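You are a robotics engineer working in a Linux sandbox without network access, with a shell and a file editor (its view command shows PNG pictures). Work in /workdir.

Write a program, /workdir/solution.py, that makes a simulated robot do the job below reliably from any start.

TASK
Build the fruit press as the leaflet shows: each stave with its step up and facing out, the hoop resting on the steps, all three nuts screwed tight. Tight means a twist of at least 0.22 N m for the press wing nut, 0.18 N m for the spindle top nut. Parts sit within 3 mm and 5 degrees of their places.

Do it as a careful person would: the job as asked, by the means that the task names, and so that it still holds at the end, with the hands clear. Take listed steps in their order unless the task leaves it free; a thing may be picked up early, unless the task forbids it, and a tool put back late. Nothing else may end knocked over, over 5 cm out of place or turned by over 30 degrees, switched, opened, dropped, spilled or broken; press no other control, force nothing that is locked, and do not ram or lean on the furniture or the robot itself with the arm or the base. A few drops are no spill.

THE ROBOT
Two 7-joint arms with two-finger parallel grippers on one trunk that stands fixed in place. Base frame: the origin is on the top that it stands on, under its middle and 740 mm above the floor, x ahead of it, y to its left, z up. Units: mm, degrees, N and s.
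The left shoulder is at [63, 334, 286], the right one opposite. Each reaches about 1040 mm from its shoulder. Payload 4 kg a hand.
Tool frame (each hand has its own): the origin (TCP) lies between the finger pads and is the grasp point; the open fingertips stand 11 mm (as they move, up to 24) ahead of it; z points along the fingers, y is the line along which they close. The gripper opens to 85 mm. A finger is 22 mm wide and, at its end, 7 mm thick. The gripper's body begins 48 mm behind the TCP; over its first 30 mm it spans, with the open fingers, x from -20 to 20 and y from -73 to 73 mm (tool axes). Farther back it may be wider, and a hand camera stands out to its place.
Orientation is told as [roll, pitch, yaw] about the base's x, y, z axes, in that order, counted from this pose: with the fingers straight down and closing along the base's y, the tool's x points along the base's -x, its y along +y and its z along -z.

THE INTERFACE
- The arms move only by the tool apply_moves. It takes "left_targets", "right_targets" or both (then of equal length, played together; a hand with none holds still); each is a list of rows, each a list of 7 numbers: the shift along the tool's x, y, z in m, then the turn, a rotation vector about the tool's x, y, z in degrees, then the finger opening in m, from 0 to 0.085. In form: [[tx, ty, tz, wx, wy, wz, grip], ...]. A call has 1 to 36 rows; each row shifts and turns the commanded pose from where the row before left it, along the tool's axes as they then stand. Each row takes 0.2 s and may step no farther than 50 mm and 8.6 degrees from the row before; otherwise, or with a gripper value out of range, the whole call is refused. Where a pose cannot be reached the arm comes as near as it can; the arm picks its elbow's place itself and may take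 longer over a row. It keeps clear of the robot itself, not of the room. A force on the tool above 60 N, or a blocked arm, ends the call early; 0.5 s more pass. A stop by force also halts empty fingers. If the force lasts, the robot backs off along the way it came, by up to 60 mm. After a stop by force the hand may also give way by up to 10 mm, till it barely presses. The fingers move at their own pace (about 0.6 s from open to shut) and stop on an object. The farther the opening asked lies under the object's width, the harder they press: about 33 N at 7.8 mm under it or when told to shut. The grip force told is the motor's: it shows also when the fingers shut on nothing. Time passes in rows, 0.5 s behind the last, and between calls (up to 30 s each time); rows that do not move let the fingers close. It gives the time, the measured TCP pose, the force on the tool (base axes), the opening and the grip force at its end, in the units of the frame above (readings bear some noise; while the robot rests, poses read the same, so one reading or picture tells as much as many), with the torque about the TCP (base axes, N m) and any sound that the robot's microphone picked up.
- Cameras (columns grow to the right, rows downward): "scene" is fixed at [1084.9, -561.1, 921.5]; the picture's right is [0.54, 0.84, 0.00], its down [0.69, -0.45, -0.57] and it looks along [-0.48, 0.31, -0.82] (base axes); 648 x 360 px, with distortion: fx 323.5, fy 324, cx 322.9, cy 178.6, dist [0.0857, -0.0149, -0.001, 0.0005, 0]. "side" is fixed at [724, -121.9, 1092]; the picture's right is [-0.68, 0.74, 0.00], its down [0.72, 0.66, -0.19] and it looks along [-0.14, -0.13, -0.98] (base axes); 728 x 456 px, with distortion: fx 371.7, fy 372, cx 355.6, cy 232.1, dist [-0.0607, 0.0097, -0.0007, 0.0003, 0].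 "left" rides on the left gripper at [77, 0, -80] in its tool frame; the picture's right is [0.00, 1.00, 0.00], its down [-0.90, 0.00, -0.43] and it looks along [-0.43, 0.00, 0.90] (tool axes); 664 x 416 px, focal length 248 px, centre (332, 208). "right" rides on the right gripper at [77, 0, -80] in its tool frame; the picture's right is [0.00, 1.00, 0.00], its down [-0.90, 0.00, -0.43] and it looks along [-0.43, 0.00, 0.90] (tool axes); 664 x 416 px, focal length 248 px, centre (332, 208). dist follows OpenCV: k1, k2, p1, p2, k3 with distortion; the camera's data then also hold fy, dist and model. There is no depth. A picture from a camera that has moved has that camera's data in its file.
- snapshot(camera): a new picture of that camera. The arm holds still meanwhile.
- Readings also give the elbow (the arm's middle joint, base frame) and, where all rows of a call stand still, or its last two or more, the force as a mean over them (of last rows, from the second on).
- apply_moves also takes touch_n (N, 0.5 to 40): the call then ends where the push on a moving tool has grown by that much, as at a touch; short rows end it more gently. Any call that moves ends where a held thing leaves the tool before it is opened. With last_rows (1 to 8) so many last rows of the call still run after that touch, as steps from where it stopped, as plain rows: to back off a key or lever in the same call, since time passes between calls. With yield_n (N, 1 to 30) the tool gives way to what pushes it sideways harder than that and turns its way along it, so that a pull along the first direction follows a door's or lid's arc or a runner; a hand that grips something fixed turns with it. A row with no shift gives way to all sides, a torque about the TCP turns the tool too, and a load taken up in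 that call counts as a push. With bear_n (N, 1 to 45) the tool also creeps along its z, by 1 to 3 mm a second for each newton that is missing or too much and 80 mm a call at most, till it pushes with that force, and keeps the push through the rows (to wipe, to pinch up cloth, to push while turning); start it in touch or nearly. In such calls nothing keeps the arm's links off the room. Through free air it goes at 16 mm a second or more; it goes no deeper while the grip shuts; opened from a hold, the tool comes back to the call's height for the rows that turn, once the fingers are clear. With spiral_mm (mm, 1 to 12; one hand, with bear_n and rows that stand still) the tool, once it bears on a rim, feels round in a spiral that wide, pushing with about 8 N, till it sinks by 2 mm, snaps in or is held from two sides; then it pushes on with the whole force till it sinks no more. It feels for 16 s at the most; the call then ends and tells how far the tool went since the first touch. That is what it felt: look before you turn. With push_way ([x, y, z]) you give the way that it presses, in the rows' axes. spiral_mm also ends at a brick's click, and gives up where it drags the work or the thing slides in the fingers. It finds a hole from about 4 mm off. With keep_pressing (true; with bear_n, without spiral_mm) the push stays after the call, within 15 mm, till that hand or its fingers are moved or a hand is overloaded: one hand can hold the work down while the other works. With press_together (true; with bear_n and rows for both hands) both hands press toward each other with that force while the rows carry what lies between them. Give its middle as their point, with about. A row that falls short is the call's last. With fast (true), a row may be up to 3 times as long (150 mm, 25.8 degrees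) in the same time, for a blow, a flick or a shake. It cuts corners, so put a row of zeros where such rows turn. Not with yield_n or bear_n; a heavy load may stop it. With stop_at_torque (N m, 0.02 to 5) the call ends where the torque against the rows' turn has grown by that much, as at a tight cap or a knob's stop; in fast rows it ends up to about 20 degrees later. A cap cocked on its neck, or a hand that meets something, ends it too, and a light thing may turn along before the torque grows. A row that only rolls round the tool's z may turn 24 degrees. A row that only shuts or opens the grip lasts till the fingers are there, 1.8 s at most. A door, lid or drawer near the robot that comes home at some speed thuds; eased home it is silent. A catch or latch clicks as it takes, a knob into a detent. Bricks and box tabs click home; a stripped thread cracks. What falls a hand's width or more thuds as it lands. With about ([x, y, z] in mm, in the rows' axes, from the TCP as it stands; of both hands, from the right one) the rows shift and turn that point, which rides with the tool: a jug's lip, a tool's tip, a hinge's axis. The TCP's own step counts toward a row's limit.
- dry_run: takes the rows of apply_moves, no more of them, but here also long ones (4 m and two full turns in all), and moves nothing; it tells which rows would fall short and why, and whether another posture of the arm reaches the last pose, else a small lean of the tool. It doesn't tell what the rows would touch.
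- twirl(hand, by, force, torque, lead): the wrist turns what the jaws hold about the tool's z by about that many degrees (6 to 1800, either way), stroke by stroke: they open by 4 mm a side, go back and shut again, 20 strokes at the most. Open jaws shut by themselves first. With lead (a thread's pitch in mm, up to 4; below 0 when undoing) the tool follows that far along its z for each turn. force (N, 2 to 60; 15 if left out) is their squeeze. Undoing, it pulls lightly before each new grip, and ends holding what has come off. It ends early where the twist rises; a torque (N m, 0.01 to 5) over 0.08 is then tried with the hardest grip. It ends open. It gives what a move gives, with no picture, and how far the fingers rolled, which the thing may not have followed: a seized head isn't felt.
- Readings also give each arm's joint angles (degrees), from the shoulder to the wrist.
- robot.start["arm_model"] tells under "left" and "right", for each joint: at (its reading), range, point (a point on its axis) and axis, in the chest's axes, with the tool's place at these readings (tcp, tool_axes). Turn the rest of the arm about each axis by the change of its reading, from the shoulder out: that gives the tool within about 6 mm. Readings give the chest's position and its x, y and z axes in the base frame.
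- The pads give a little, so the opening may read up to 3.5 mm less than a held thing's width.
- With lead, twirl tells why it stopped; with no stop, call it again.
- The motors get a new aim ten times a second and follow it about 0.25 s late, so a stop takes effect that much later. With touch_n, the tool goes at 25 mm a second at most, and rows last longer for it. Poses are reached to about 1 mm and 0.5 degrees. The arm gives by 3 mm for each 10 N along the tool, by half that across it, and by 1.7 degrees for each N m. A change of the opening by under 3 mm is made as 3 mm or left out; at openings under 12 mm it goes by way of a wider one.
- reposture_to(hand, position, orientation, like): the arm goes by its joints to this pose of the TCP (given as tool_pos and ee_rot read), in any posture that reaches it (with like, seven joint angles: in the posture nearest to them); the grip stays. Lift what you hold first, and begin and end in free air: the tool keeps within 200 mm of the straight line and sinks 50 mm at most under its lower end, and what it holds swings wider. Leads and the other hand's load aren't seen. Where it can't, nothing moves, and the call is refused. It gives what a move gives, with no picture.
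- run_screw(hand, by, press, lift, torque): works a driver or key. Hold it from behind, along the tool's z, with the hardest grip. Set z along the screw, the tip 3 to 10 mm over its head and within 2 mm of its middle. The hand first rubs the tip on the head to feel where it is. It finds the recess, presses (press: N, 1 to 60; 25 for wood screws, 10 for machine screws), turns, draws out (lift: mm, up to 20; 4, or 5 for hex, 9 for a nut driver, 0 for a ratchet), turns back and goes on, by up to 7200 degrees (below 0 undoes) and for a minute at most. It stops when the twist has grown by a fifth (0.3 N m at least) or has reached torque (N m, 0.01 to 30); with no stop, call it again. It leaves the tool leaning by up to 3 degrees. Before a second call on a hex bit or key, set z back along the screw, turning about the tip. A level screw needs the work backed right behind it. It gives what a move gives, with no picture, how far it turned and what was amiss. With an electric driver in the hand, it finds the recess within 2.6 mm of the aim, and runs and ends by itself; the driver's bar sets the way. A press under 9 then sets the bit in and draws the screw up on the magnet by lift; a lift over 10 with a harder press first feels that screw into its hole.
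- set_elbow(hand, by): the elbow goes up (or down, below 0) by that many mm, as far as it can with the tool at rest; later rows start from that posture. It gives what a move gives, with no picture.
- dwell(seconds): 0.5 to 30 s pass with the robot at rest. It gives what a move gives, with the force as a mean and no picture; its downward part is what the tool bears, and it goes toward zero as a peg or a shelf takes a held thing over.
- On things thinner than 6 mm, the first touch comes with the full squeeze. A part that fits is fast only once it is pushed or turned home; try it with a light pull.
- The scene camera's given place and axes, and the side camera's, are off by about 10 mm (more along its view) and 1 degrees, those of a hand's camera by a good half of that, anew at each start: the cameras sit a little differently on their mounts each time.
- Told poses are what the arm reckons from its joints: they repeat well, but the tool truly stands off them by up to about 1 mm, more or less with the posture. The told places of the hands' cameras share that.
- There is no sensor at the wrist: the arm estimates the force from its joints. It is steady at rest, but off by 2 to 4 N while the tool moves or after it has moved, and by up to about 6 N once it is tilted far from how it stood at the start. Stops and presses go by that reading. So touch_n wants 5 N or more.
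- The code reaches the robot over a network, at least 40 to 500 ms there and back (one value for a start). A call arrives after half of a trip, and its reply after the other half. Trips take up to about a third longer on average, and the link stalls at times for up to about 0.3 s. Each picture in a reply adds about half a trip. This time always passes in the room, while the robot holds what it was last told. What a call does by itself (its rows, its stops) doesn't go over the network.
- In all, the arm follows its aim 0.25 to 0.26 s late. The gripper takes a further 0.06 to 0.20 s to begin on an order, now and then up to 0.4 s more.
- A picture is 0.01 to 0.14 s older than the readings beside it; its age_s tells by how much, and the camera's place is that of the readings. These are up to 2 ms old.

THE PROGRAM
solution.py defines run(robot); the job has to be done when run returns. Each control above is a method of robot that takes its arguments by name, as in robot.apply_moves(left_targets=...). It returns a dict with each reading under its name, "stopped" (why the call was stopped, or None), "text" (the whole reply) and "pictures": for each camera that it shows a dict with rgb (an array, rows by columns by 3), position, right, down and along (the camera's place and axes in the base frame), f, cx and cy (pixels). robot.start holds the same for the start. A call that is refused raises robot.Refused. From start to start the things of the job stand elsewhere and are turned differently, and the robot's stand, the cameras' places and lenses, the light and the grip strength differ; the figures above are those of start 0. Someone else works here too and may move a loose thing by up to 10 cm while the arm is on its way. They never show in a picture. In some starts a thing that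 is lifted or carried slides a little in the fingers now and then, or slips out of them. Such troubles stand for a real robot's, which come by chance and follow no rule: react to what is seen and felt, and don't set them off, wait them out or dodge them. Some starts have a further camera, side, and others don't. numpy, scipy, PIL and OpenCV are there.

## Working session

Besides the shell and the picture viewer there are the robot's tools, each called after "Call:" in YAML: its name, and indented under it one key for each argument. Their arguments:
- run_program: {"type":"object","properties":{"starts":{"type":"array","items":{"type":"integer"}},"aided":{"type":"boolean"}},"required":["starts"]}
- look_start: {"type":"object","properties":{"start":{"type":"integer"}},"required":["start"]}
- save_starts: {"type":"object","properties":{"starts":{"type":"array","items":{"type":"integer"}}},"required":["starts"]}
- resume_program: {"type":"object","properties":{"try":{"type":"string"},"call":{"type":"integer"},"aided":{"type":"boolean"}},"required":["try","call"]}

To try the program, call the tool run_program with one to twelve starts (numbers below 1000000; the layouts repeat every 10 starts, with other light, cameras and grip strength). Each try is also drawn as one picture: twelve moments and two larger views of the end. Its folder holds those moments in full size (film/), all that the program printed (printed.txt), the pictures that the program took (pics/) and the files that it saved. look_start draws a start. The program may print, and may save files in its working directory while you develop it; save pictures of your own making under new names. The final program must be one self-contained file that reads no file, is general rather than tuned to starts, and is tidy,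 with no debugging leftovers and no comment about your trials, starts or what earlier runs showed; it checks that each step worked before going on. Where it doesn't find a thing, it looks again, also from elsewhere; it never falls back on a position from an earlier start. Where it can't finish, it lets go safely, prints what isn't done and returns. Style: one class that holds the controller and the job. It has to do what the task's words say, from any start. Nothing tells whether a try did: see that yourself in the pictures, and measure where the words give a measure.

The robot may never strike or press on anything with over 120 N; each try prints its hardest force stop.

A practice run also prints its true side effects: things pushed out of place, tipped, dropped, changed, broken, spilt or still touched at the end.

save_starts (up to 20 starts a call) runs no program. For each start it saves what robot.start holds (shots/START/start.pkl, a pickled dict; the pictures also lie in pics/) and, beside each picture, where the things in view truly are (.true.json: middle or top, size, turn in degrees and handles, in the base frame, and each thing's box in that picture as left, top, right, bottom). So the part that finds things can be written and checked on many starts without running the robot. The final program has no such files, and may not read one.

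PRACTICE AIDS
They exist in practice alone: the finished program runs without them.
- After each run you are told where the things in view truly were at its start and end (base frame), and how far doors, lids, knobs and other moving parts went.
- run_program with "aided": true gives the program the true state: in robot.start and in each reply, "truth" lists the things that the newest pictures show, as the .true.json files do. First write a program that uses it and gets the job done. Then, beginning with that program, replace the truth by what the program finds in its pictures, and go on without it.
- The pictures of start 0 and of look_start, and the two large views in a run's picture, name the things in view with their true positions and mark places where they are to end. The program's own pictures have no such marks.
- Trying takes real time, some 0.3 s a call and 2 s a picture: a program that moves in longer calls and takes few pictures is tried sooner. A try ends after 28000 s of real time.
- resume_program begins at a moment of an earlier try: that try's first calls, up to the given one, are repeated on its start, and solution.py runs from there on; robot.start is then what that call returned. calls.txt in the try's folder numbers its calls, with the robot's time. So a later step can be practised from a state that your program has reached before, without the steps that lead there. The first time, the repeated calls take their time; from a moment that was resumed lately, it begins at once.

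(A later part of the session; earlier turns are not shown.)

```bash
cd /workdir && cat src/c_vision.py
```

```text
# ---------------------------------------------------------------- pictures
#
# A view holds a picture, its camera's pose (x right, y down, z along the view),
# its lens, and a mask of the pixels that the robot's own fingers leave free.

# The share of a shape's edges that has to show: of a thing that is expected there, of one that is sought,
# and to end the search.
SEEN, FOUND, CLEAR = 0.25, 0.33, 0.45


def make_view(picture, mount=np.eye(4), table=None):
    rgb = picture["rgb"]
    told = frame(picture["position"], picture["along"], picture["right"])
    lab = cv2.cvtColor(rgb.astype(np.float32) / 255, cv2.COLOR_RGB2Lab)
    return Record(rgb=rgb, lab=cv2.GaussianBlur(lab, (0, 0), 0.6), told=told, pose=told @ mount,
                  focal=np.array([picture["f"], picture.get("fy", picture["f"])]),
                  centre=np.array([picture["cx"], picture["cy"]]) - 0.5,
                  dist=np.asarray(picture.get("dist", np.zeros(5)), float),
                  free=np.ones(rgb.shape[:2], np.uint8), slopes={}, table=table)


def project(view, points):
    local = place(inverse(view.pose), points)
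    flat = local[..., :2] / np.maximum(local[..., 2:], 1.0)
    if view.dist.any():
        r2 = np.minimum((flat ** 2).sum(axis=-1, keepdims=True), 2.0)
        flat = flat * (1 + view.dist[0] * r2 + view.dist[1] * r2 ** 2)
    return np.where(local[..., 2:] > 1, flat * view.focal + view.centre, -1e4)


def sample(image, pixels, smooth=cv2.INTER_LINEAR):
    """The image at these pixels, zero outside."""
    flat = pixels.reshape(-1, 2).astype(np.float32)
    padded = np.zeros((len(flat) // 1024 + 1, 1024, 2), np.float32)
    padded.reshape(-1, 2)[:len(flat)] = np.clip(flat, -100, 5000)
    values = cv2.remap(image, padded, None, smooth)
    return values.reshape(-1, *image.shape[2:])[:len(flat)].reshape(pixels.shape[:-1] + image.shape[2:])


def in_sight(view, pixels, border=3):
    size = np.array(view.free.shape[::-1])
    inside = ((pixels > border) & (pixels < size - 1 - border)).all(axis=-1)
    return inside & (sample(view.free, pixels, cv2.INTER_NEAREST) > 0)


def edge_pixels(view, points, ways):
    """Pixels of edge points, the normals of the edges there, and how many pixels a millimetre of them takes."""
    pixels = project(view, points)
    along = (project(view, points + 0.2 * ways) - pixels) / 0.2
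    return pixels, unit(along[..., ::-1] * (-1, 1)), np.linalg.norm(along, axis=-1)


def find_edges(view, pixels, normals, reach):
    """Offset along each normal to the likeliest edge within reach pixels, and its contrast."""
    steps = np.arange(-2 * np.ceil(reach) - 3, 2 * np.ceil(reach) + 4) / 2
    along = np.stack([normals[:, 1], -normals[:, 0]], axis=1)
    scan = pixels[:, None] + steps[:, None] * normals[:, None]
    profile = sum(sample(view.lab, scan + k * along[:, None], cv2.INTER_CUBIC) for k in (-1, 0, 1)) / 3
    slope = np.linalg.norm(profile[:, 2:] - profile[:, :-2], axis=2)
    before, middle, after = slope[:, :-2], slope[:, 1:-1], slope[:, 2:]
    steps = steps[2:-2]
    peak = (middle >= before) & (middle > after) & in_sight(view, scan[:, 2:-2])
    merit = np.where(peak, np.sqrt(middle) * np.exp(-(steps / reach) ** 2), 0)
    best = np.arange(len(pixels)), merit.argmax(axis=1)
    a, b, c = before[best], middle[best], after[best]
    offset = steps[best[1]] + 0.25 * np.clip((c - a) / np.maximum(2 * b - a - c, 1e-6), -1, 1)
    return offset, np.where(merit[best] > 0, b, 0)


def fit(s, T, views, spread, reaches=(8, 5, 3, 2, 1.5, 1.5), others=(), axes=None):
    """Move the shape from pose T till its edges lie on those in the views.

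    spread is how far the pose may be off, along and about the axes of the pose `axes` (by default
    the shape's own); 0 holds that freedom fixed. The result has the pose, the number of edge points
    and the share of them that found an edge. In that share the edges that look large count most,
    and it is less for a shape that others mostly hide.
    """
    spread = np.asarray(spread, float)
    axes = T if axes is None else axes
    grip = inverse(axes) @ T
    x = np.zeros(6)

    def pose(x):
        return axes @ shift(*x[:3] * spread[:3]) @ turn(x[3:] * spread[3:]) @ grip

    for reach in reaches:
        now, nudged, measures = pose(x), [pose(x + 1e-3 * e) for e in np.eye(6)], []
        for view in views:
            points, ways = visible_edges(s, now, view.pose[:3, 3], others)
            pixels, normals, scales = edge_pixels(view, place(now, points), ways @ now[:3, :3].T)
            points, pixels, normals, scales = (v[in_sight(view, pixels)] for v in (points, pixels, normals, scales))
            slopes = [((project(view, place(n, points)) - pixels) * normals).sum(axis=1) / 1e-3 for n in nudged]
            measures.append((np.stack(slopes, axis=1), *find_edges(view, pixels, normals, reach), scales))
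        slope, offset, contrast, scale = map(np.concatenate, zip(*measures))
        count = len(offset)
        if count < 8:
            return Record(pose=T, share=0.0, count=count)
        trust = contrast ** 2 / (contrast ** 2 + 3.0 ** 2)
        step = np.zeros(6)
        for width in (0.6, 0.4, 0.3, 0.3):
            weight = trust / (1 + ((offset - slope @ step) / (width * reach)) ** 2) ** 2
            normal = slope.T * weight @ slope + np.eye(6)
            step = np.linalg.solve(normal, slope.T @ (weight * offset) - x)
        x = x + step
    hits = count * np.average(trust * np.exp(-((offset - slope @ step) / 0.8) ** 2), weights=scale ** 2)
    unhidden = sum(in_sight(view, project(view, place(now, visible_edges(s, now, view.pose[:3, 3])[0]))).sum()
                   for view in views if others)
    return Record(pose=pose(x), share=float(hits / max(count, 0.45 * unhidden, 40)), count=count)


def slope_map(view, blur):
    """Per pixel, the products of the colour slopes, scaled so that a clear edge counts 1."""
    if blur not in view.slopes:
        gx, gy = (cv2.Sobel(view.lab, cv2.CV_32F, *d, scale=0.125) for d in ((1, 0), (0, 1)))
        xx, xy, yy = ((a * b).sum(axis=2) for a, b in ((gx, gx), (gx, gy), (gy, gy)))
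        products = np.dstack([xx - yy, 2 * xy]) * (view.free / (xx + yy + 3.0 ** 2))[..., None]
        view.slopes[blur] = cv2.GaussianBlur(products.astype(np.float32), (0, 0), blur) * np.float32(1 + 0.6 * blur)
    return view.slopes[blur]


def in_the_way(others, views, centre, radius):
    """Those of the shapes and poses that may hide a ball from these views."""
    sight = np.concatenate([np.linspace((*centre, radius), (*view.pose[:3, 3], 0), 30) for view in views])
    return [(s, T) for s, T in others if gaps_to(s, T, sight[None], 8)[0] < 8]


def sweep(s, poses, shifts, views, blur, others=()):
    """Score each pose at each shift by how well the shape's edges run along those in the views."""
    scores = np.zeros((len(poses), len(shifts)))
    for i, T in enumerate(poses):
        total = 1e-6
        for view in views:
            points, ways = visible_edges(s, T, view.pose[:3, 3], others, most=130)
            points = place(T, points)
            n = edge_pixels(view, points, ways @ T[:3, :3].T)[1]
            pixels = project(view, points + shifts[:, None])
            doubled = np.c_[n[:, 0] ** 2 - n[:, 1] ** 2, 2 * n[:, 0] * n[:, 1]]
            scores[i] += (sample(slope_map(view, blur), pixels) * doubled).sum(axis=(1, 2))
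            total = total + in_sight(view, pixels).sum(axis=1) + 20
        scores[i] /= total
    return scores


def likeliest(fits):
    return max(fits, key=lambda result: result.share)


def search(s, poses, shifts, views, blur, spread, others=(), keep=6, axes=None):
    """The best fit from among the best of these poses and shifts."""
    middle, size = (hulls(s).low + hulls(s).high) / 2, distance(hulls(s).low, hulls(s).high) / 2
    others = in_the_way(others, views, place(poses[0], middle), size + np.abs(shifts).max())
    scores = sweep(s, poses, shifts, views, blur, others)
    results = []
    for i in np.argsort(-scores.max(axis=1))[:keep]:
        T = shift(*shifts[scores[i].argmax()]) @ poses[i]
        pivot = shift(*place(T, middle)) if axes is None else axes
        results.append(fit(s, T, views, spread, (2.5 * blur, 1.7 * blur, 3, 2, 1.5), others, pivot))
    return likeliest(results)


# A colour is told by the limits of log(red / green), log(green / blue) and log(brightness),
# each less that of the table top in the same camera.
COLOURS = {
    "red": ((0.3, 3), (-0.5, 0.25), (-3, 1)),
    "oak": ((0.07, 0.45), (0.16, 0.55), (-1.7, 0.3)),
    "brass": ((-0.3, 0.45), (0.52, 4), (-2, 1)),
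    "blue": ((-0.5, -0.1), (-0.45, -0.1), (-1.2, 0.3)),
    "iron": ((-0.24, 0), (-0.28, -0.03), (-2.5, -0.45)),
    "black": ((-0.6, 0.05), (-0.6, 0.05), (-5, -0.75)),
    "white": ((-0.25, -0.06), (-0.25, -0.06), (-0.3, 1))}


def shades(rgb):
    return np.log(rgb + np.float32(4)) @ np.array([(1, 0, 1 / 3), (-1, 1, 1 / 3), (0, -1, 1 / 3)], np.float32)


def table_shade(views):
    """The shade of the table top, which is most of what is bright in front of the robot."""
    pixels = [project(view, grid(330, 15) + 330 * X) for view in views]
    seen = np.concatenate([shades(sample(view.rgb, p))[in_sight(view, p)] for view, p in zip(views, pixels)])
    return np.median(seen[seen[:, 2] > np.median(seen[:, 2]) - 0.15], axis=0)


def colour_map(view, colour):
    """For each pixel, from 0 to 1, whether it has this colour."""
    low, high = np.array(COLOURS[colour], np.float32).T
    shade = shades(cv2.GaussianBlur(view.rgb, (0, 0), 0.7)) - view.table
    return np.clip(np.minimum(shade - low, high - shade).min(axis=2) / 0.06 + 0.5, 0, 1)


def altered(view, **changes):
    return Record(**{**vars(view), "slopes": {}, **changes})


def favouring(view, colour):
    """The view, with the edges that touch this colour counting most in a sweep."""
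    near = cv2.dilate(cv2.blur(colour_map(view, colour), (3, 3)), np.ones((7, 7)))
    return altered(view, free=view.free * (0.25 + 0.75 * near))


def uncovered(view, solids):
    """The view's free pixels, less those that these solids cover."""
    free = view.free.copy()
    for solid in solids:
        pixels = project(view, solid)
        pixels = pixels[pixels[:, 0] > -1e4]
        if len(pixels) > 2:
            cv2.fillConvexPoly(free, cv2.convexHull(np.int32(np.round(pixels))), 0)
    return cv2.erode(free, np.ones((3, 3)))


def sightings(thing, views, area, heights, known):
    """Points in the area where the views agree on the thing's colour, which no known thing accounts for."""
    step = max(thing.girth / 5, np.ptp(area[:, :2], axis=0).max() / 260)
    plane = np.dstack(np.meshgrid(*[np.arange(v.min(), v.max(), step) for v in area.T[:2]], 0))
    width = 2 * round(thing.girth / step) + 1
    disc = cv2.GaussianBlur(np.pad(cv2.getStructuringElement(cv2.MORPH_ELLIPSE, (width, width)), 2) * 1.0, (0, 0), 1)
    colours = [colour_map(view, thing.colour) for view in views]
    solids = [(place(t.pose, solid), t.colour == thing.colour) for t in known for solid in t.shape.solids]
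    layers = []
    for z in heights:
        covers = [solid if alike else np.maximum(solid, (-1e4, -1e4, z)) for solid, alike in solids
                  if alike or solid[:, 2].max() > z + 3]
        sums = np.zeros((*plane.shape[:2], 3))
        for view, colour in zip(views, colours):
            free = uncovered(view, covers)
            seen = sample(np.dstack([colour * free, free]), project(view, plane + z * Z))
            seen = cv2.filter2D(seen, -1, disc / disc.sum(), borderType=cv2.BORDER_CONSTANT)
            sums += np.dstack([seen, np.sqrt(np.maximum(seen[..., 0] * seen[..., 1], 0))])
        agreed = (sums[..., 2] / (sums[..., 1] + 0.3)) ** 2
        around = cv2.blur(agreed, (3 * width, 3 * width), borderType=cv2.BORDER_REPLICATE)
        layers.append(agreed - around if thing.tumbles else agreed)
    merit, best = np.max(layers, axis=0) * (outside(area, plane) < 0), np.argmax(layers, axis=0)
    peaks = np.argwhere((merit == ndimage.maximum_filter(merit, width)) & (merit > max(0.02, 0.12 * merit.max())))
    return [plane[i, j] + heights[best[i, j]] * Z for i, j in sorted(peaks, key=lambda peak: -merit[tuple(peak)])]


def match(thing, s, point, turns, views, others):
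    """The best fit of the thing's shape s, in one of these turns, with the middle of its colour near the point."""
    views = [view for view in views if in_sight(view, project(view, point + grid(thing.girth, thing.girth))).any()]
    poses = [shift(*point) @ R @ shift(*-thing.middle) for R in turns]
    if not views:
        return Record(pose=poses[0], share=0.0, count=0)
    pixel = np.median([distance(view.pose[:3, 3], point) / view.focal[0] for view in views])
    doubt = max(0.4 * thing.girth, thing.slack) + 4 * pixel + 3
    blur = int(np.clip(round(max(doubt / 7, thing.radius / 20) / pixel), 2, 4))
    step = 1.6 * blur * pixel
    if thing.tumbles:
        shifts, spread = grid(doubt, step, both_ways(0, max(1.5 * step, 0.3 * thing.girth))), (4, 4, 4, 8, 8, 8)
    else:
        poses, shifts, spread = [lifted(T, -T[2, 3]) for T in poses], grid(thing.girth, step), (9, 9, 0, 0, 0, 4)
    best = search(s, poses, shifts, [favouring(view, thing.colour) for view in views], blur, spread, others)
    rivals = [fit(s, best.pose @ T, views, spread, (3, 2, 1.5), others, shift(*point)) for T in thing.lookalikes]
    best = likeliest([best, *rivals])
    if thing.tumbles:
        core = np.array([[(*place(best.pose, solid.mean(axis=0)), 0) for solid in s.solids]])
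        depth = -min([core[0, :, 2].min(), *(gaps_to(other, T, core, 1)[0] for other, T in others)])
        skin = place_balls(best.pose[None], outline_balls(s))
        afloat = min([skin[0, :, 2].min(), *(gaps_to(other, T, skin, 30)[0] for other, T in others)])
        best.share *= np.clip(1 - max(depth, (afloat - 4 * pixel) / 2) / 12, 0.4, 1)
    return best
```

```bash
cd /workdir && cat src/d_arm.py src/d_grips.py
```

```text
# ---------------------------------------------------------------- arms and hands

HANDS = ("right", "left")
OTHER = dict(zip(HANDS, HANDS[::-1]))
DOWN = np.diag([-1.0, 1.0, -1.0, 1.0])
CAMERA = frame([77, 0, -80], [-0.43, 0, 0.90], Y)
WIDE = 85.0
ARM_LENGTH, NEAREST, FARTHEST = 1040.0, 258.0, 722.0
UNSEEN_HEIGHT = 290.0


def make_arm(start, hand):
    """The arm's joint points, joint axes and tool pose with all joints at zero."""
    model = start["arm_model"][hand]
    chest = frame(start["chest position"], start["chest axes"][2], start["chest axes"][0])
    arm = Record(points=place(chest, model["point"]), axes=unit(model["axis"]) @ chest[:3, :3].T,
                 tool=chest @ frame(model["tcp"], model["tool_axes"][2], model["tool_axes"][0]))
    tools, points, axes = arm_chain(arm, -np.array([model["at"]]))
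    return Record(points=points[0], axes=axes[0], tool=tools[0], limits=np.array(model["range"]),
                  wrist=place(inverse(tools[0]), points[0, 5]))


def arm_chain(arm, postures):
    """Tool poses, joint points and joint axes for rows of joint angles."""
    angles = np.radians(postures)[..., None, None]
    cross = np.cross(np.eye(3), arm.axes[:, None])
    links = np.tile(np.eye(4), (len(postures), 7, 1, 1))
    links[..., :3, :3] += np.sin(angles) * cross + (1 - np.cos(angles)) * (cross @ cross)
    links[..., :3, 3] = arm.points - np.einsum("njab,jb->nja", links[..., :3, :3], arm.points)
    for j in range(1, 7):
        links[:, j] = links[:, j - 1] @ links[:, j]
    points, axes = (np.einsum("njab,jb->nja", links[..., :3, :3], v) for v in (arm.points, arm.axes))
    return links[:, 6] @ arm.tool, points + links[..., :3, 3], axes


def follow(arm, postures, goals, rounds=2):
    """Postures that reach the goals with the least joint motion, as the robot chooses them."""
    for _ in range(rounds):
        tools, points, axes = arm_chain(arm, postures)
        left = goals[:, :3, :3] @ tools[:, :3, :3].transpose(0, 2, 1)
        error = np.c_[(goals - tools)[:, :3, 3] / 1000, (left - left.transpose(0, 2, 1))[:, [2, 0, 1], [1, 2, 0]] / 2]
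        slopes = np.dstack([np.cross(axes, tools[:, None, :3, 3] - points) / 1000, axes])
        normal = slopes.transpose(0, 2, 1) @ slopes + 1e-5 * np.eye(6)
        postures = postures + np.degrees(slopes @ np.linalg.solve(normal, error[..., None]))[..., 0]
    return postures


def track(arm, posture, way):
    postures = []
    for goal in way:
        posture = follow(arm, posture[None], goal[None])[0]
        postures.append(posture)
    return np.array(postures)


def stretch(arm, tools):
    """From the shoulder to the wrist, for each tool pose."""
    return tools[:, :3, :3] @ arm.wrist + tools[:, :3, 3] - arm.points[1]


def elbow_up(arm, tools):
    """The postures that reach these tool poses with the elbow at its highest."""
    def zyz(R):
        return np.degrees(np.c_[np.arctan2(R[:, 1, 2], R[:, 0, 2]), np.arccos(np.clip(R[:, 2, 2], -1, 1)),
                                np.arctan2(R[:, 2, 1], -R[:, 2, 0])])

    upper, fore = distance(arm.points[3], arm.points[1]), distance(arm.points[5], arm.points[3])
    out = stretch(arm, tools)
    span = np.clip(np.linalg.norm(out, axis=1), upper - fore + 1, upper + fore - 1)
    lift = np.degrees(np.arccos((upper ** 2 + span ** 2 - fore ** 2) / (2 * upper * span)))
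    bend = np.degrees(np.arccos((span ** 2 - upper ** 2 - fore ** 2) / (2 * upper * fore)))
    lean = np.degrees(np.arctan2(np.hypot(out[:, 0], out[:, 1]), out[:, 2])) - lift
    slew = np.degrees(np.arctan2(out[:, 1], out[:, 0]))
    forearm = Rotation.from_euler("ZY", np.c_[slew, lean + bend], degrees=True).as_matrix()
    wrist = zyz(forearm.transpose(0, 2, 1) @ tools[:, :3, :3] @ arm.tool[:3, :3].T)
    senses = np.sign(arm.axes.sum(axis=1))
    return follow(arm, np.c_[slew, lean, 0 * slew, bend, wrist] * senses, tools)


def leeway(arm, postures):
    """Degrees that each posture keeps from the joints' ends, from reaching backward and from singular postures."""
    ends = np.minimum(postures - arm.limits[:, 0], arm.limits[:, 1] - postures) * (1, 1, 1, 2, 1, 1.5, 1)
    slew, lean, swivel, elbow, _, wrist, _ = postures.T
    return np.min([ends.min(axis=1), 120 - np.abs(slew), 105 - np.abs(swivel), elbow - 10, wrist - 12,
                   np.hypot(lean, np.abs(swivel) - 90) - 15], axis=0)


def within_reach(arm, tools, nearest, farthest):
    """The poses, slid level toward or away from the shoulder till the arm reaches them."""
    out = stretch(arm, tools)
    flat = np.hypot(out[:, 0], out[:, 1])
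    least, most = (np.sqrt(np.maximum(r ** 2 - out[:, 2] ** 2, 170 ** 2)) for r in (nearest, farthest))
    tools = tools.copy()
    tools[:, :2, 3] += out[:, :2] * (np.clip(flat, least, most) / flat - 1)[:, None]
    return tools


def arm_balls(arm, postures):
    """Balls along the upper arm and the forearm, for each posture."""
    points = arm_chain(arm, postures)[1]
    shares = np.linspace(0.2, 1, 9)[:, None]
    centres = np.hstack([points[:, [a]] + shares * (points[:, [b]] - points[:, [a]]) for a, b in ((1, 3), (3, 5))])
    return np.dstack([centres, np.full(centres.shape[:2], 52.0)])


def fingertip(gap):
    """How far the fingertips stand ahead of the TCP; they swing forward as they shut."""
    return np.sqrt(57.5 ** 2 - (gap / 2 - 5.7) ** 2) - 33


def hand_balls(gap):
    """Balls that fill the gripper, its camera and the wrist, in the tool's frame."""
    def fill(radius, xs, a, b, count):
        return [(x, y, z, radius) for x in xs for y, z in np.linspace(a, b, count)]

    y, tip = gap / 2, fingertip(gap)
    finger = np.array(
        fill(0.5, (-10.5, 0, 10.5), (y + 0.5, tip - 0.5), (y + 6, tip - 0.5), 2)
        + fill(3.25, (-7.75, 0, 7.75), (y + 3.25, tip - 3.25), (y + 3.25, tip - 35), 7)
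        + fill(3.5, (-7.5, 0, 7.5), (y + 7, tip - 9), (y + 10, tip - 35), 5)
        + fill(7, (-7, 7), (y + 12, tip - 40), (y + 25, tip - 51), 3)
        + fill(7, (-5, 5), (y + 25, tip - 51), (55 + gap / 12, -63 - gap / 3.5), 5)
        + fill(6.5, (-13, 0, 13), (y + 7.6, tip - 44.5), (13, -77), 6)
        + fill(10, (-10, 10), (8, -68), (45, -72), 4)
        + fill(22, (-9, 9), (0, -100), (20, -100), 2))
    body = (fill(43, (0,), (0, -128), (0, -310), 7) + fill(43, (45,), (0, -148), (0, -165), 2)
            + fill(26, (50, 83), (0, -104), (0, -104), 1) + fill(20, (-37,), (0, -98), (0, -118), 2))
    return np.vstack([finger, finger * (1, -1, 1, 1), body])


def outline_balls(s, spacing=7.0):
    """Small balls over a shape's corners, edges and rods."""
    rods = [np.linspace(cone[[0, 1, 2, 6]], cone[[3, 4, 5, 7]], 8)[1:-1] for cone in s.cones if cone[6] < 14]
    points = np.vstack([corners(s), s.edges[:, 0]])
    points = points[np.unique(np.round(points / spacing), axis=0, return_index=True)[1]]
    return np.vstack([np.c_[points, np.full(len(points), 1.0)], *rods])


def mask_fingers(view, gap):
    """Mark the pixels of a hand camera's view that its own gripper covers."""
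    balls = hand_balls(gap)
    centres = place(view.told @ inverse(CAMERA), balls[:, :3])
    depths = place(inverse(view.pose), centres)[:, 2]
    for pixel, depth, ball in zip(project(view, centres), depths, balls):
        if ball[3] < 15 and depth > 15:
            cv2.circle(view.free, np.int32(np.round(pixel)), int(view.focal[0] * (ball[3] + 1.8) / depth + 1), 0, -1)


def pad_shape():
    """The edges of the wide open finger pads that the hand's own camera sees, in the tool's frame."""
    inner, near, far, tip, root = 43.05, 10.7, -11.3, 12.1, -25.5
    side = [(near, inner + y, z) for y, z in ((1.5, tip - 3.1), (6.75, tip - 3.1), (6.75, root), (1.5, root))]
    lines = [*zip(side, side[1:] + side[:1]), ((8, inner, tip), (-8.5, inner, tip)),
             ((far, inner, tip - 6), (far, inner, root + 1)), ((far, inner, root), (far, inner + 4, root))]
    edges = np.concatenate([line(a, b, X, X, 1.0)[1:-1] for a, b in lines])
    return shape(np.concatenate([edges, edges * (1, -1, 1)]), solids=box(1, 1, root - 2, root - 1).solids)


def find_mount(view):
    """How a hand camera sits off its told place, judged by where it sees the open fingers."""
    view, pads = altered(view, pose=CAMERA, free=np.ones_like(view.free)), pad_shape()
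    depths = [shift(*depth * CAMERA[:3, 2]) for depth in range(-39, 40, 3)]
    shifts = grid(20, 1.5) @ CAMERA[:3, :3].T
    depth, across = divmod(sweep(pads, depths, shifts, [view], 2).argmax(), len(shifts))
    pose = shift(*shifts[across]) @ depths[depth]
    for reaches in ((5, 3, 2, 1.5), (1.5, 1.2)):
        pose = fit(pads, pose, [view], (3, 3, 3, 1, 1, 1), reaches).pose
    return inverse(CAMERA) @ inverse(pose) @ CAMERA


def middle_pose(poses):
    return shift(*np.median([T[:3, 3] for T in poses], axis=0)) @ turn(np.median([*map(rotation_vector, poses)], axis=0))


def trim_mount(mount, views, scene):
    """The mount, turned about the finger pads till the views agree with the scene's shape."""
    pads, errors, weights = shift(z=-7), [], []
    for view in views:
        axes = view.told @ inverse(CAMERA) @ pads
        result = fit(scene, np.eye(4), [view], (0, 0, 0, 0.3, 0.3, 0.3), (3, 2, 1.5), axes=axes)
        errors.append(rotation_vector(inverse(axes) @ result.pose @ axes))
        weights.append(result.share * result.count + 1e-6)
    error = about(pads[:3, 3], turn(np.average(errors, axis=0, weights=weights)))
    return inverse(CAMERA) @ inverse(error) @ CAMERA @ mount


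def overview_poses(arm, slew):
    """Tool poses from which the hand's camera sees the table from high above, the inmost two first."""
    side, poses = -np.sign(arm.points[1, 1]), []
    for azimuth, radius, roll, slant in ((55, 480, -70, 0), (55, 470, 80, 0), (25, 560, 0, 20), (-5, 430, 80, 0),
                                         (20, 400, 0, -15), (-5, 450, -70, 0)):
        out = heading(side * (azimuth + slew))
        eye = arm.points[1] * (1, 1, 0) + radius * out + 490 * Z
        poses.append(frame(eye, np.tan(np.radians(slant)) * out - Z, heading(bearing(out) + side * roll - 90)))
    return within_reach(arm, np.array(poses) @ inverse(CAMERA), 300, 700)


def rest_pose(arm):
    azimuth = 35 * np.sign(arm.points[1, 1])
    return shift(*arm.points[1, :2], 400) @ turn(Z, azimuth) @ shift(400) @ turn(Z, 180) @ DOWN


def rest_posture(arm):
    return elbow_up(arm, rest_pose(arm)[None])


def stroke(tool):
    """From this tool pose half a turn to the right, and back to the middle of it."""
    return [tool @ turn(Z, angle) for angle in (90, 180, 90)]


# ---------------------------------------------------------------- the things, and how to know, hold and fit them

LIFT, PUSH = 30.0, 48.0


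def make_thing(name, s, colour=None, middle=(0, 0, 0), girth=0, rests=(), tumbles=(), lookalikes=(), slack=0):
    """A thing on the table.

    Its colour shows within `girth` of the point `middle`, on a long thing `slack` farther. It mostly lies in one of
    the turns `rests`, and after a fall in any of `tumbles`; `lookalikes` are turns that change its looks but little.
    While it has a carrier, it rides along at the pose `berth` in the carrier's frame.
    """
    return Record(name=name, shape=s, colour=colour, middle=np.array(middle, float), girth=girth, rests=rests,
                  tumbles=tumbles, lookalikes=[about(middle, R) for R in lookalikes], pose=None, carrier=None,
                  berth=None, slack=slack, radius=np.linalg.norm(corners(s)[:, :2], axis=1).max())


def make_part(thing, grips, twins, stands, seat, first_touch, lift, cradles=(), torque=0.0, rack=None, berth=None):
    """A thing that goes into the press, at the pose `seat` in the base's frame.

    It is brought `lift` above its seat and meets the press `first_touch` above it; a nut is tightened
    to `torque`. Its twins are the turns that leave it as it was, its stands the ways to set it down on
    the table, its cradles the places on the rack where it lies without rolling. Leads are poses
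    where it may lie, and it is `sure` while its pose needs no closer look; views are the last close
    looks at it, and tries counts the moves planned since it last came up with the hand.
    """
    vars(thing).update(grips=grips, twins=np.array([about(thing.middle, R) for R in twins]), cradles=cradles,
                       stands=[grounded(thing.shape, T) for T in stands], seat=seat, first_touch=first_touch,
                       lift=lift, torque=torque, tight=not torque, carrier=rack, berth=berth,
                       leads=[], sure=bool(rack), views=[], tries=0)
    return thing


def pinches(centre, closing, approach, width, tilts, bites, slides=(0,), spare=7.0, steepest=180, cost=0.0):
    """Grips across `closing`, tilted about it, whose fingertips pass the centre by each bite.

    A grip holds the tool's pose in the part's frame. Deep grips amid the pads cost least.
    Those tilted by no more than `steepest` are final: they will do for fitting the part.
    """
    grips = []
    for tilt, bite, slide, side in product(tilts, bites, slides, (1, -1)):
        z = turn(closing, tilt)[:3, :3] @ approach
        x = np.cross(side * closing, z)
        grips.append(Record(pose=frame(np.add(centre, (bite - fingertip(width)) * z + slide * x), z, x), width=width,
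                            opening=min(width + 2 * spare, WIDE), rough=False,
                            cost=cost + (max(bites) - bite) / (np.ptp(bites) + 2) * 2 + abs(slide) * 0.15,
                            final=abs(tilt) <= steepest and (steepest > 0 or slide == 0)))
    return grips


def rough_grips(part):
    """Grips from all sides on the part as it lies. Those cost least that meet it deep and at opposite points."""
    grips, balls = [], outline_balls(part.shape, 2)
    for R in attitudes(16, spun(15, 180)):
        axes = (inverse(part.pose) @ R @ DOWN)[:3, :3]
        points = (balls[:, :3] - part.middle) @ axes
        for slide, bite in product(both_ways(0, 8, 15), (6, 3, 0)) if R[2, 2] > 0.6 else ():
            between = (np.abs(points[:, 0] - slide) < 11.5) & (points[:, 2] < bite)
            if between.sum() > 8:
                reaches = [side * points[between, 1] + balls[between, 3] - 1 for side in (1, -1)]
                a, b = (points[between][reach > reach.max() - 1.5].mean(axis=0) for reach in reaches)
                width = 2 * np.ceil((reaches[0].max() + reaches[1].max()) / 2)
                cost = (4 * np.hypot(*(a - b)[::2]) / max(width, 4) + abs(slide) / 10
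                        + max(0, 5 - bite + max(a[2], b[2])) / 2)
                if cost < 3.5 and width < 60:
                    centre = part.middle + axes @ (slide, (reaches[0].max() - reaches[1].max()) / 2, 0)
                    grips += pinches(centre, axes[:, 1], axes[:, 2], width, (0,), (bite,), (0,), 4, -1, cost)
    for grip in grips:
        grip.rough = True
    return grips


def push_grips(part, way):
    """Grips without width that put the shut fingertips just behind the part, to push it this way."""
    points, middle, fingers, grips = corners(part.shape, part.pose), middle_of(part), hand_balls(0), []
    rear = middle + ((points - middle) @ way).min() * way
    for tool in (R @ DOWN for R in attitudes(24, spun(45)) if R[2, 2] > 0.6):
        lowest = (fingers[:, :3] @ tool[2, :3] - fingers[:, 3]).min()
        for back, height in product((-6, 0, 6, 12, 18), (3, 6.5, 10)):
            x, y, _ = rear - back * way - fingertip(0) * tool[:3, 2]
            pose = inverse(part.pose) @ shift(x, y, points[:, 2].min() + height - lowest) @ tool
            grips.append(Record(pose=pose, width=0, opening=0, cost=back / 10 + height / 2))
    return grips


def combined(first, then):
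    return [B @ A for A, B in product(first, then)]


def leans(axis, *angles):
    return [turn(axis, angle) for angle in angles]


def make_fixtures():
    return [make_thing("base", base_shape(), "red", (0, 0, 30), 90, spun(10), lookalikes=leans(Z, 180)),
            make_thing("rack", rack_shape(), "blue", (0, -5, MAT_TOP), 135, spun(8)),
            make_thing("mat", box(270, 280, 0, MAT_TOP, step=6), "blue", (0, 0, MAT_TOP), 135, spun(5, 180)),
            make_thing("leaflet", leaflet_shape(), "white", (0, 76, 132), 150, spun(6))]


def make_ring():
    thing = make_thing("ring", ring_shape(), "iron", (0, 0, 12), 62, spun(9, 180), attitudes(20, spun(20, 180)),
                       spun(36, 180)[1:])
    grips = [grip for a in range(36, 145, 9) for grip in pinches(
        50.8 * heading(a) + 11 * Z, heading(a), -Z, 24.5, both_ways(0, 10, 18, 26, 34), (8, 6, 4, 2), spare=8)]
    return make_part(thing, grips, spun(180), spun(30, 180), shift(z=PAN_FLOOR), POST_TOP - PAN_FLOOR, 190)


def make_stave(rack, berth):
    lying = combined(combined(spun(90, 180), leans(X, 90)), spun(10, 180))
    thing = make_thing("stave", stave_shape(), "oak", (0, 0, 51), 22, spun(15, 180) + lying,
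                       attitudes(15, spun(45, 180)), [turn(axis, 180) for axis in (X, Y, Z)], 28)
    grips = pinches((0, 0, 80), Y, -Z, 12, both_ways(0, 8, 16, 24, 32), (22, 14, 7), both_ways(0, 4), spare=6)
    for closing, width in ((X, 24), (Y, 12)):
        grips += pinches((0, 0, 66), closing, -Z, width, both_ways(45, 60), (5, 2), both_ways(0, 7), 6, -1, 2)
    return make_part(thing, grips, spun(360), spun(30), None, RING_HEIGHT, 110, rack=rack, berth=berth)


def make_hoop():
    thing = make_thing("hoop", tube(52, 55.8, 0, HOOP_HEIGHT), "red", (0, 0, HOOP_HEIGHT / 2), 60, spun(360),
                       attitudes(15, spun(360)))
    grips = pinches((53.5, 0, 22), X, -Z, 4, both_ways(0, 10, 20, 30, 40), (16, 10, 6, 3), steepest=20)
    return make_part(thing, grips, combined(spun(20), leans(X, 0, 180)), spun(360), shift(z=PAN_FLOOR + STAVE_STEP),
                     STAVE_HEIGHT - STAVE_STEP, 95)


def make_plunger():
    thing = make_thing("plunger", plunger_shape(), "oak", (0, 0, 15), 39, spun(360) + combined(leans(X, 9), spun(45)),
                       attitudes(12, spun(360)))
    grips = (pinches((0, 0, 82), Y, -Z, 26, both_ways(0, 15, 30, 40, 50, 60), (14, 9), spare=6, steepest=15)
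             + pinches((0, 0, 50), Y, -Z, 26, both_ways(45, 60, 75), (12, 7), steepest=-1, cost=2))
    return make_part(thing, grips, spun(20), spun(360), shift(z=PAN_FLOOR), STAVE_STEP + HOOP_HEIGHT, 185)


def make_beam(rack):
    thing = make_thing("beam", beam_shape(), "oak", (0, 0, 8), 40, combined(leans(X, 0, 90, -90), spun(6, 180)),
                       attitudes(20, spun(15, 180)))
    grips = [grip for closing in (X, Y)
             for grip in pinches((0, 0, 66), closing, -Z, 10, both_ways(0, 10, 20, 30), (4.5,), spare=10)]
    grips += pinches((0, 0, 42), X, -Z, 16.2, both_ways(45, 60, 75), (9, 5), steepest=-1, cost=2)
    return make_part(thing, grips, spun(180), [], shift(z=POST_SHOULDER), 36, 55, [RACK_REST], 0, rack, RACK_REST)


def make_wing_nut(x):
    thing = make_thing("wing nut", wing_nut_shape(), "brass", (0, 0, 10), 16,
                       combined(leans(X, 90), spun(20)) + spun(20, 180), attitudes(20, spun(20, 180)))
    wing_tips = pinches((0, 0, 15.5), X, -Z, 42, range(-170, 181, 10), (9, 6, 4, 2.5), both_ways(0, 4, 7.5), steepest=0)
    between_wings = pinches((0, 0, 8.6), Z, -Y, 17.2, range(-60, 61, 10), (6.5, 4, 2), (0,), 5, -1, 1.5)
    hub_faces = pinches((0, 0, 5.5), Z, -Y, 11, range(-50, 51, 10), (-2, -3.6), both_ways(0, 4, 7), 5, -1, 4.5)
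    cradles = [shift(*slot[:2, 3], RAIL_TOP + 6.3) @ lean @ turn(Z, 90) @ shift(z=-5.5)
               for slot in RACK_SLOTS for lean in leans(Y, 90, -90)]
    return make_part(thing, wing_tips + between_wings + hub_faces, spun(180),
                     combined(leans(X, *both_ways(0, 18, 90)), spun(30, 180)), shift(x, 0, POST_SHOULDER + BEAM_HEIGHT),
                     POST_TOP - POST_SHOULDER - BEAM_HEIGHT, 45, cradles, 0.35)


def make_bar():
    thing = make_thing("bar", bar_shape(), "red", (0, 0, BAR_HEIGHT / 2), 15,
                       combined(combined(leans(X, 0, 90), leans(Y, 0, 14, -14)), spun(10, 180)),
                       combined(combined(leans(X, 0, 45, 90, 135), leans(Y, 0, 12, 24, 36, 48)), spun(10)))
    grips = (pinches((0, 0, 6), Y, -Z, 27.6, both_ways(0, 15, 30), (4, 2))
             + pinches((0, 9, 6), X, -Z, 27.6, (-30, -45, -60), (4, 2, 0), both_ways(0, 4, 7), 6, -1, 2))
    return make_part(thing, grips, combined(spun(180), leans(X, 0, 180)), spun(30, 180),
                     shift(z=POST_SHOULDER + SQUARE_FOOT), SPINDLE_TOP - SQUARE_FOOT, 45)


def make_top_nut():
    lying = combined(leans(X, 90), spun(20))
    thing = make_thing("top nut", top_nut_shape(), "black", (0, 0, 10.5), 13, spun(360) + lying,
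                       attitudes(20, spun(360)), leans(X, 180))
    grips = pinches((0, 0, 10.5), Y, -Z, 27, range(-165, 181, 15), (5.5, 3, 0.5), both_ways(0, 3, 7), steepest=0)
    return make_part(thing, grips, spun(30), spun(360) + combined(leans(X, 15, 90), spun(60)),
                     shift(z=POST_SHOULDER + SQUARE_FOOT + BAR_HEIGHT),
                     SPINDLE_TOP - SQUARE_FOOT - BAR_HEIGHT, 45, torque=0.3)


def heights_of(part):
    """How high the middle of the part may be, lying or standing."""
    return sorted({10, 22, max(22, part.middle[2] + 6)})


def is_round(part):
    return len(part.twins) > 10


def turning_grip(nut):
    return min((grip for grip in nut.grips if grip.final), key=lambda grip: grip.pose[2, 3])


def middle_of(thing, pose=None):
    return place(thing.pose if pose is None else pose, thing.middle)


def settled(part, pose, ground):
    """The pose, made level and set on a surface where it very nearly is so, and not below the ground."""
    if is_round(part) and abs(pose[2, 2]) < 0.9:
        pose = frame(pose[:3, 3], pose[:3, 2], np.cross(Z, pose[:3, 2]))
    axis = max((*pose[:3, :3].T, *-pose[:3, :3].T), key=lambda axis: axis[2])
    if angle_between(axis, Z) < 2.5:
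        pose = about(middle_of(part, pose), turn(swing(axis, Z))) @ pose
    foot = corners(part.shape, pose)[:, 2].min()
    surface = min((z for z in (0, MAT_TOP, BLOCK_TOP, RAIL_TOP, PAN_FLOOR) if z >= ground), key=lambda z: abs(z - foot))
    return lifted(pose, surface - foot) if foot < ground or abs(surface - foot) < 2.5 else pose
```

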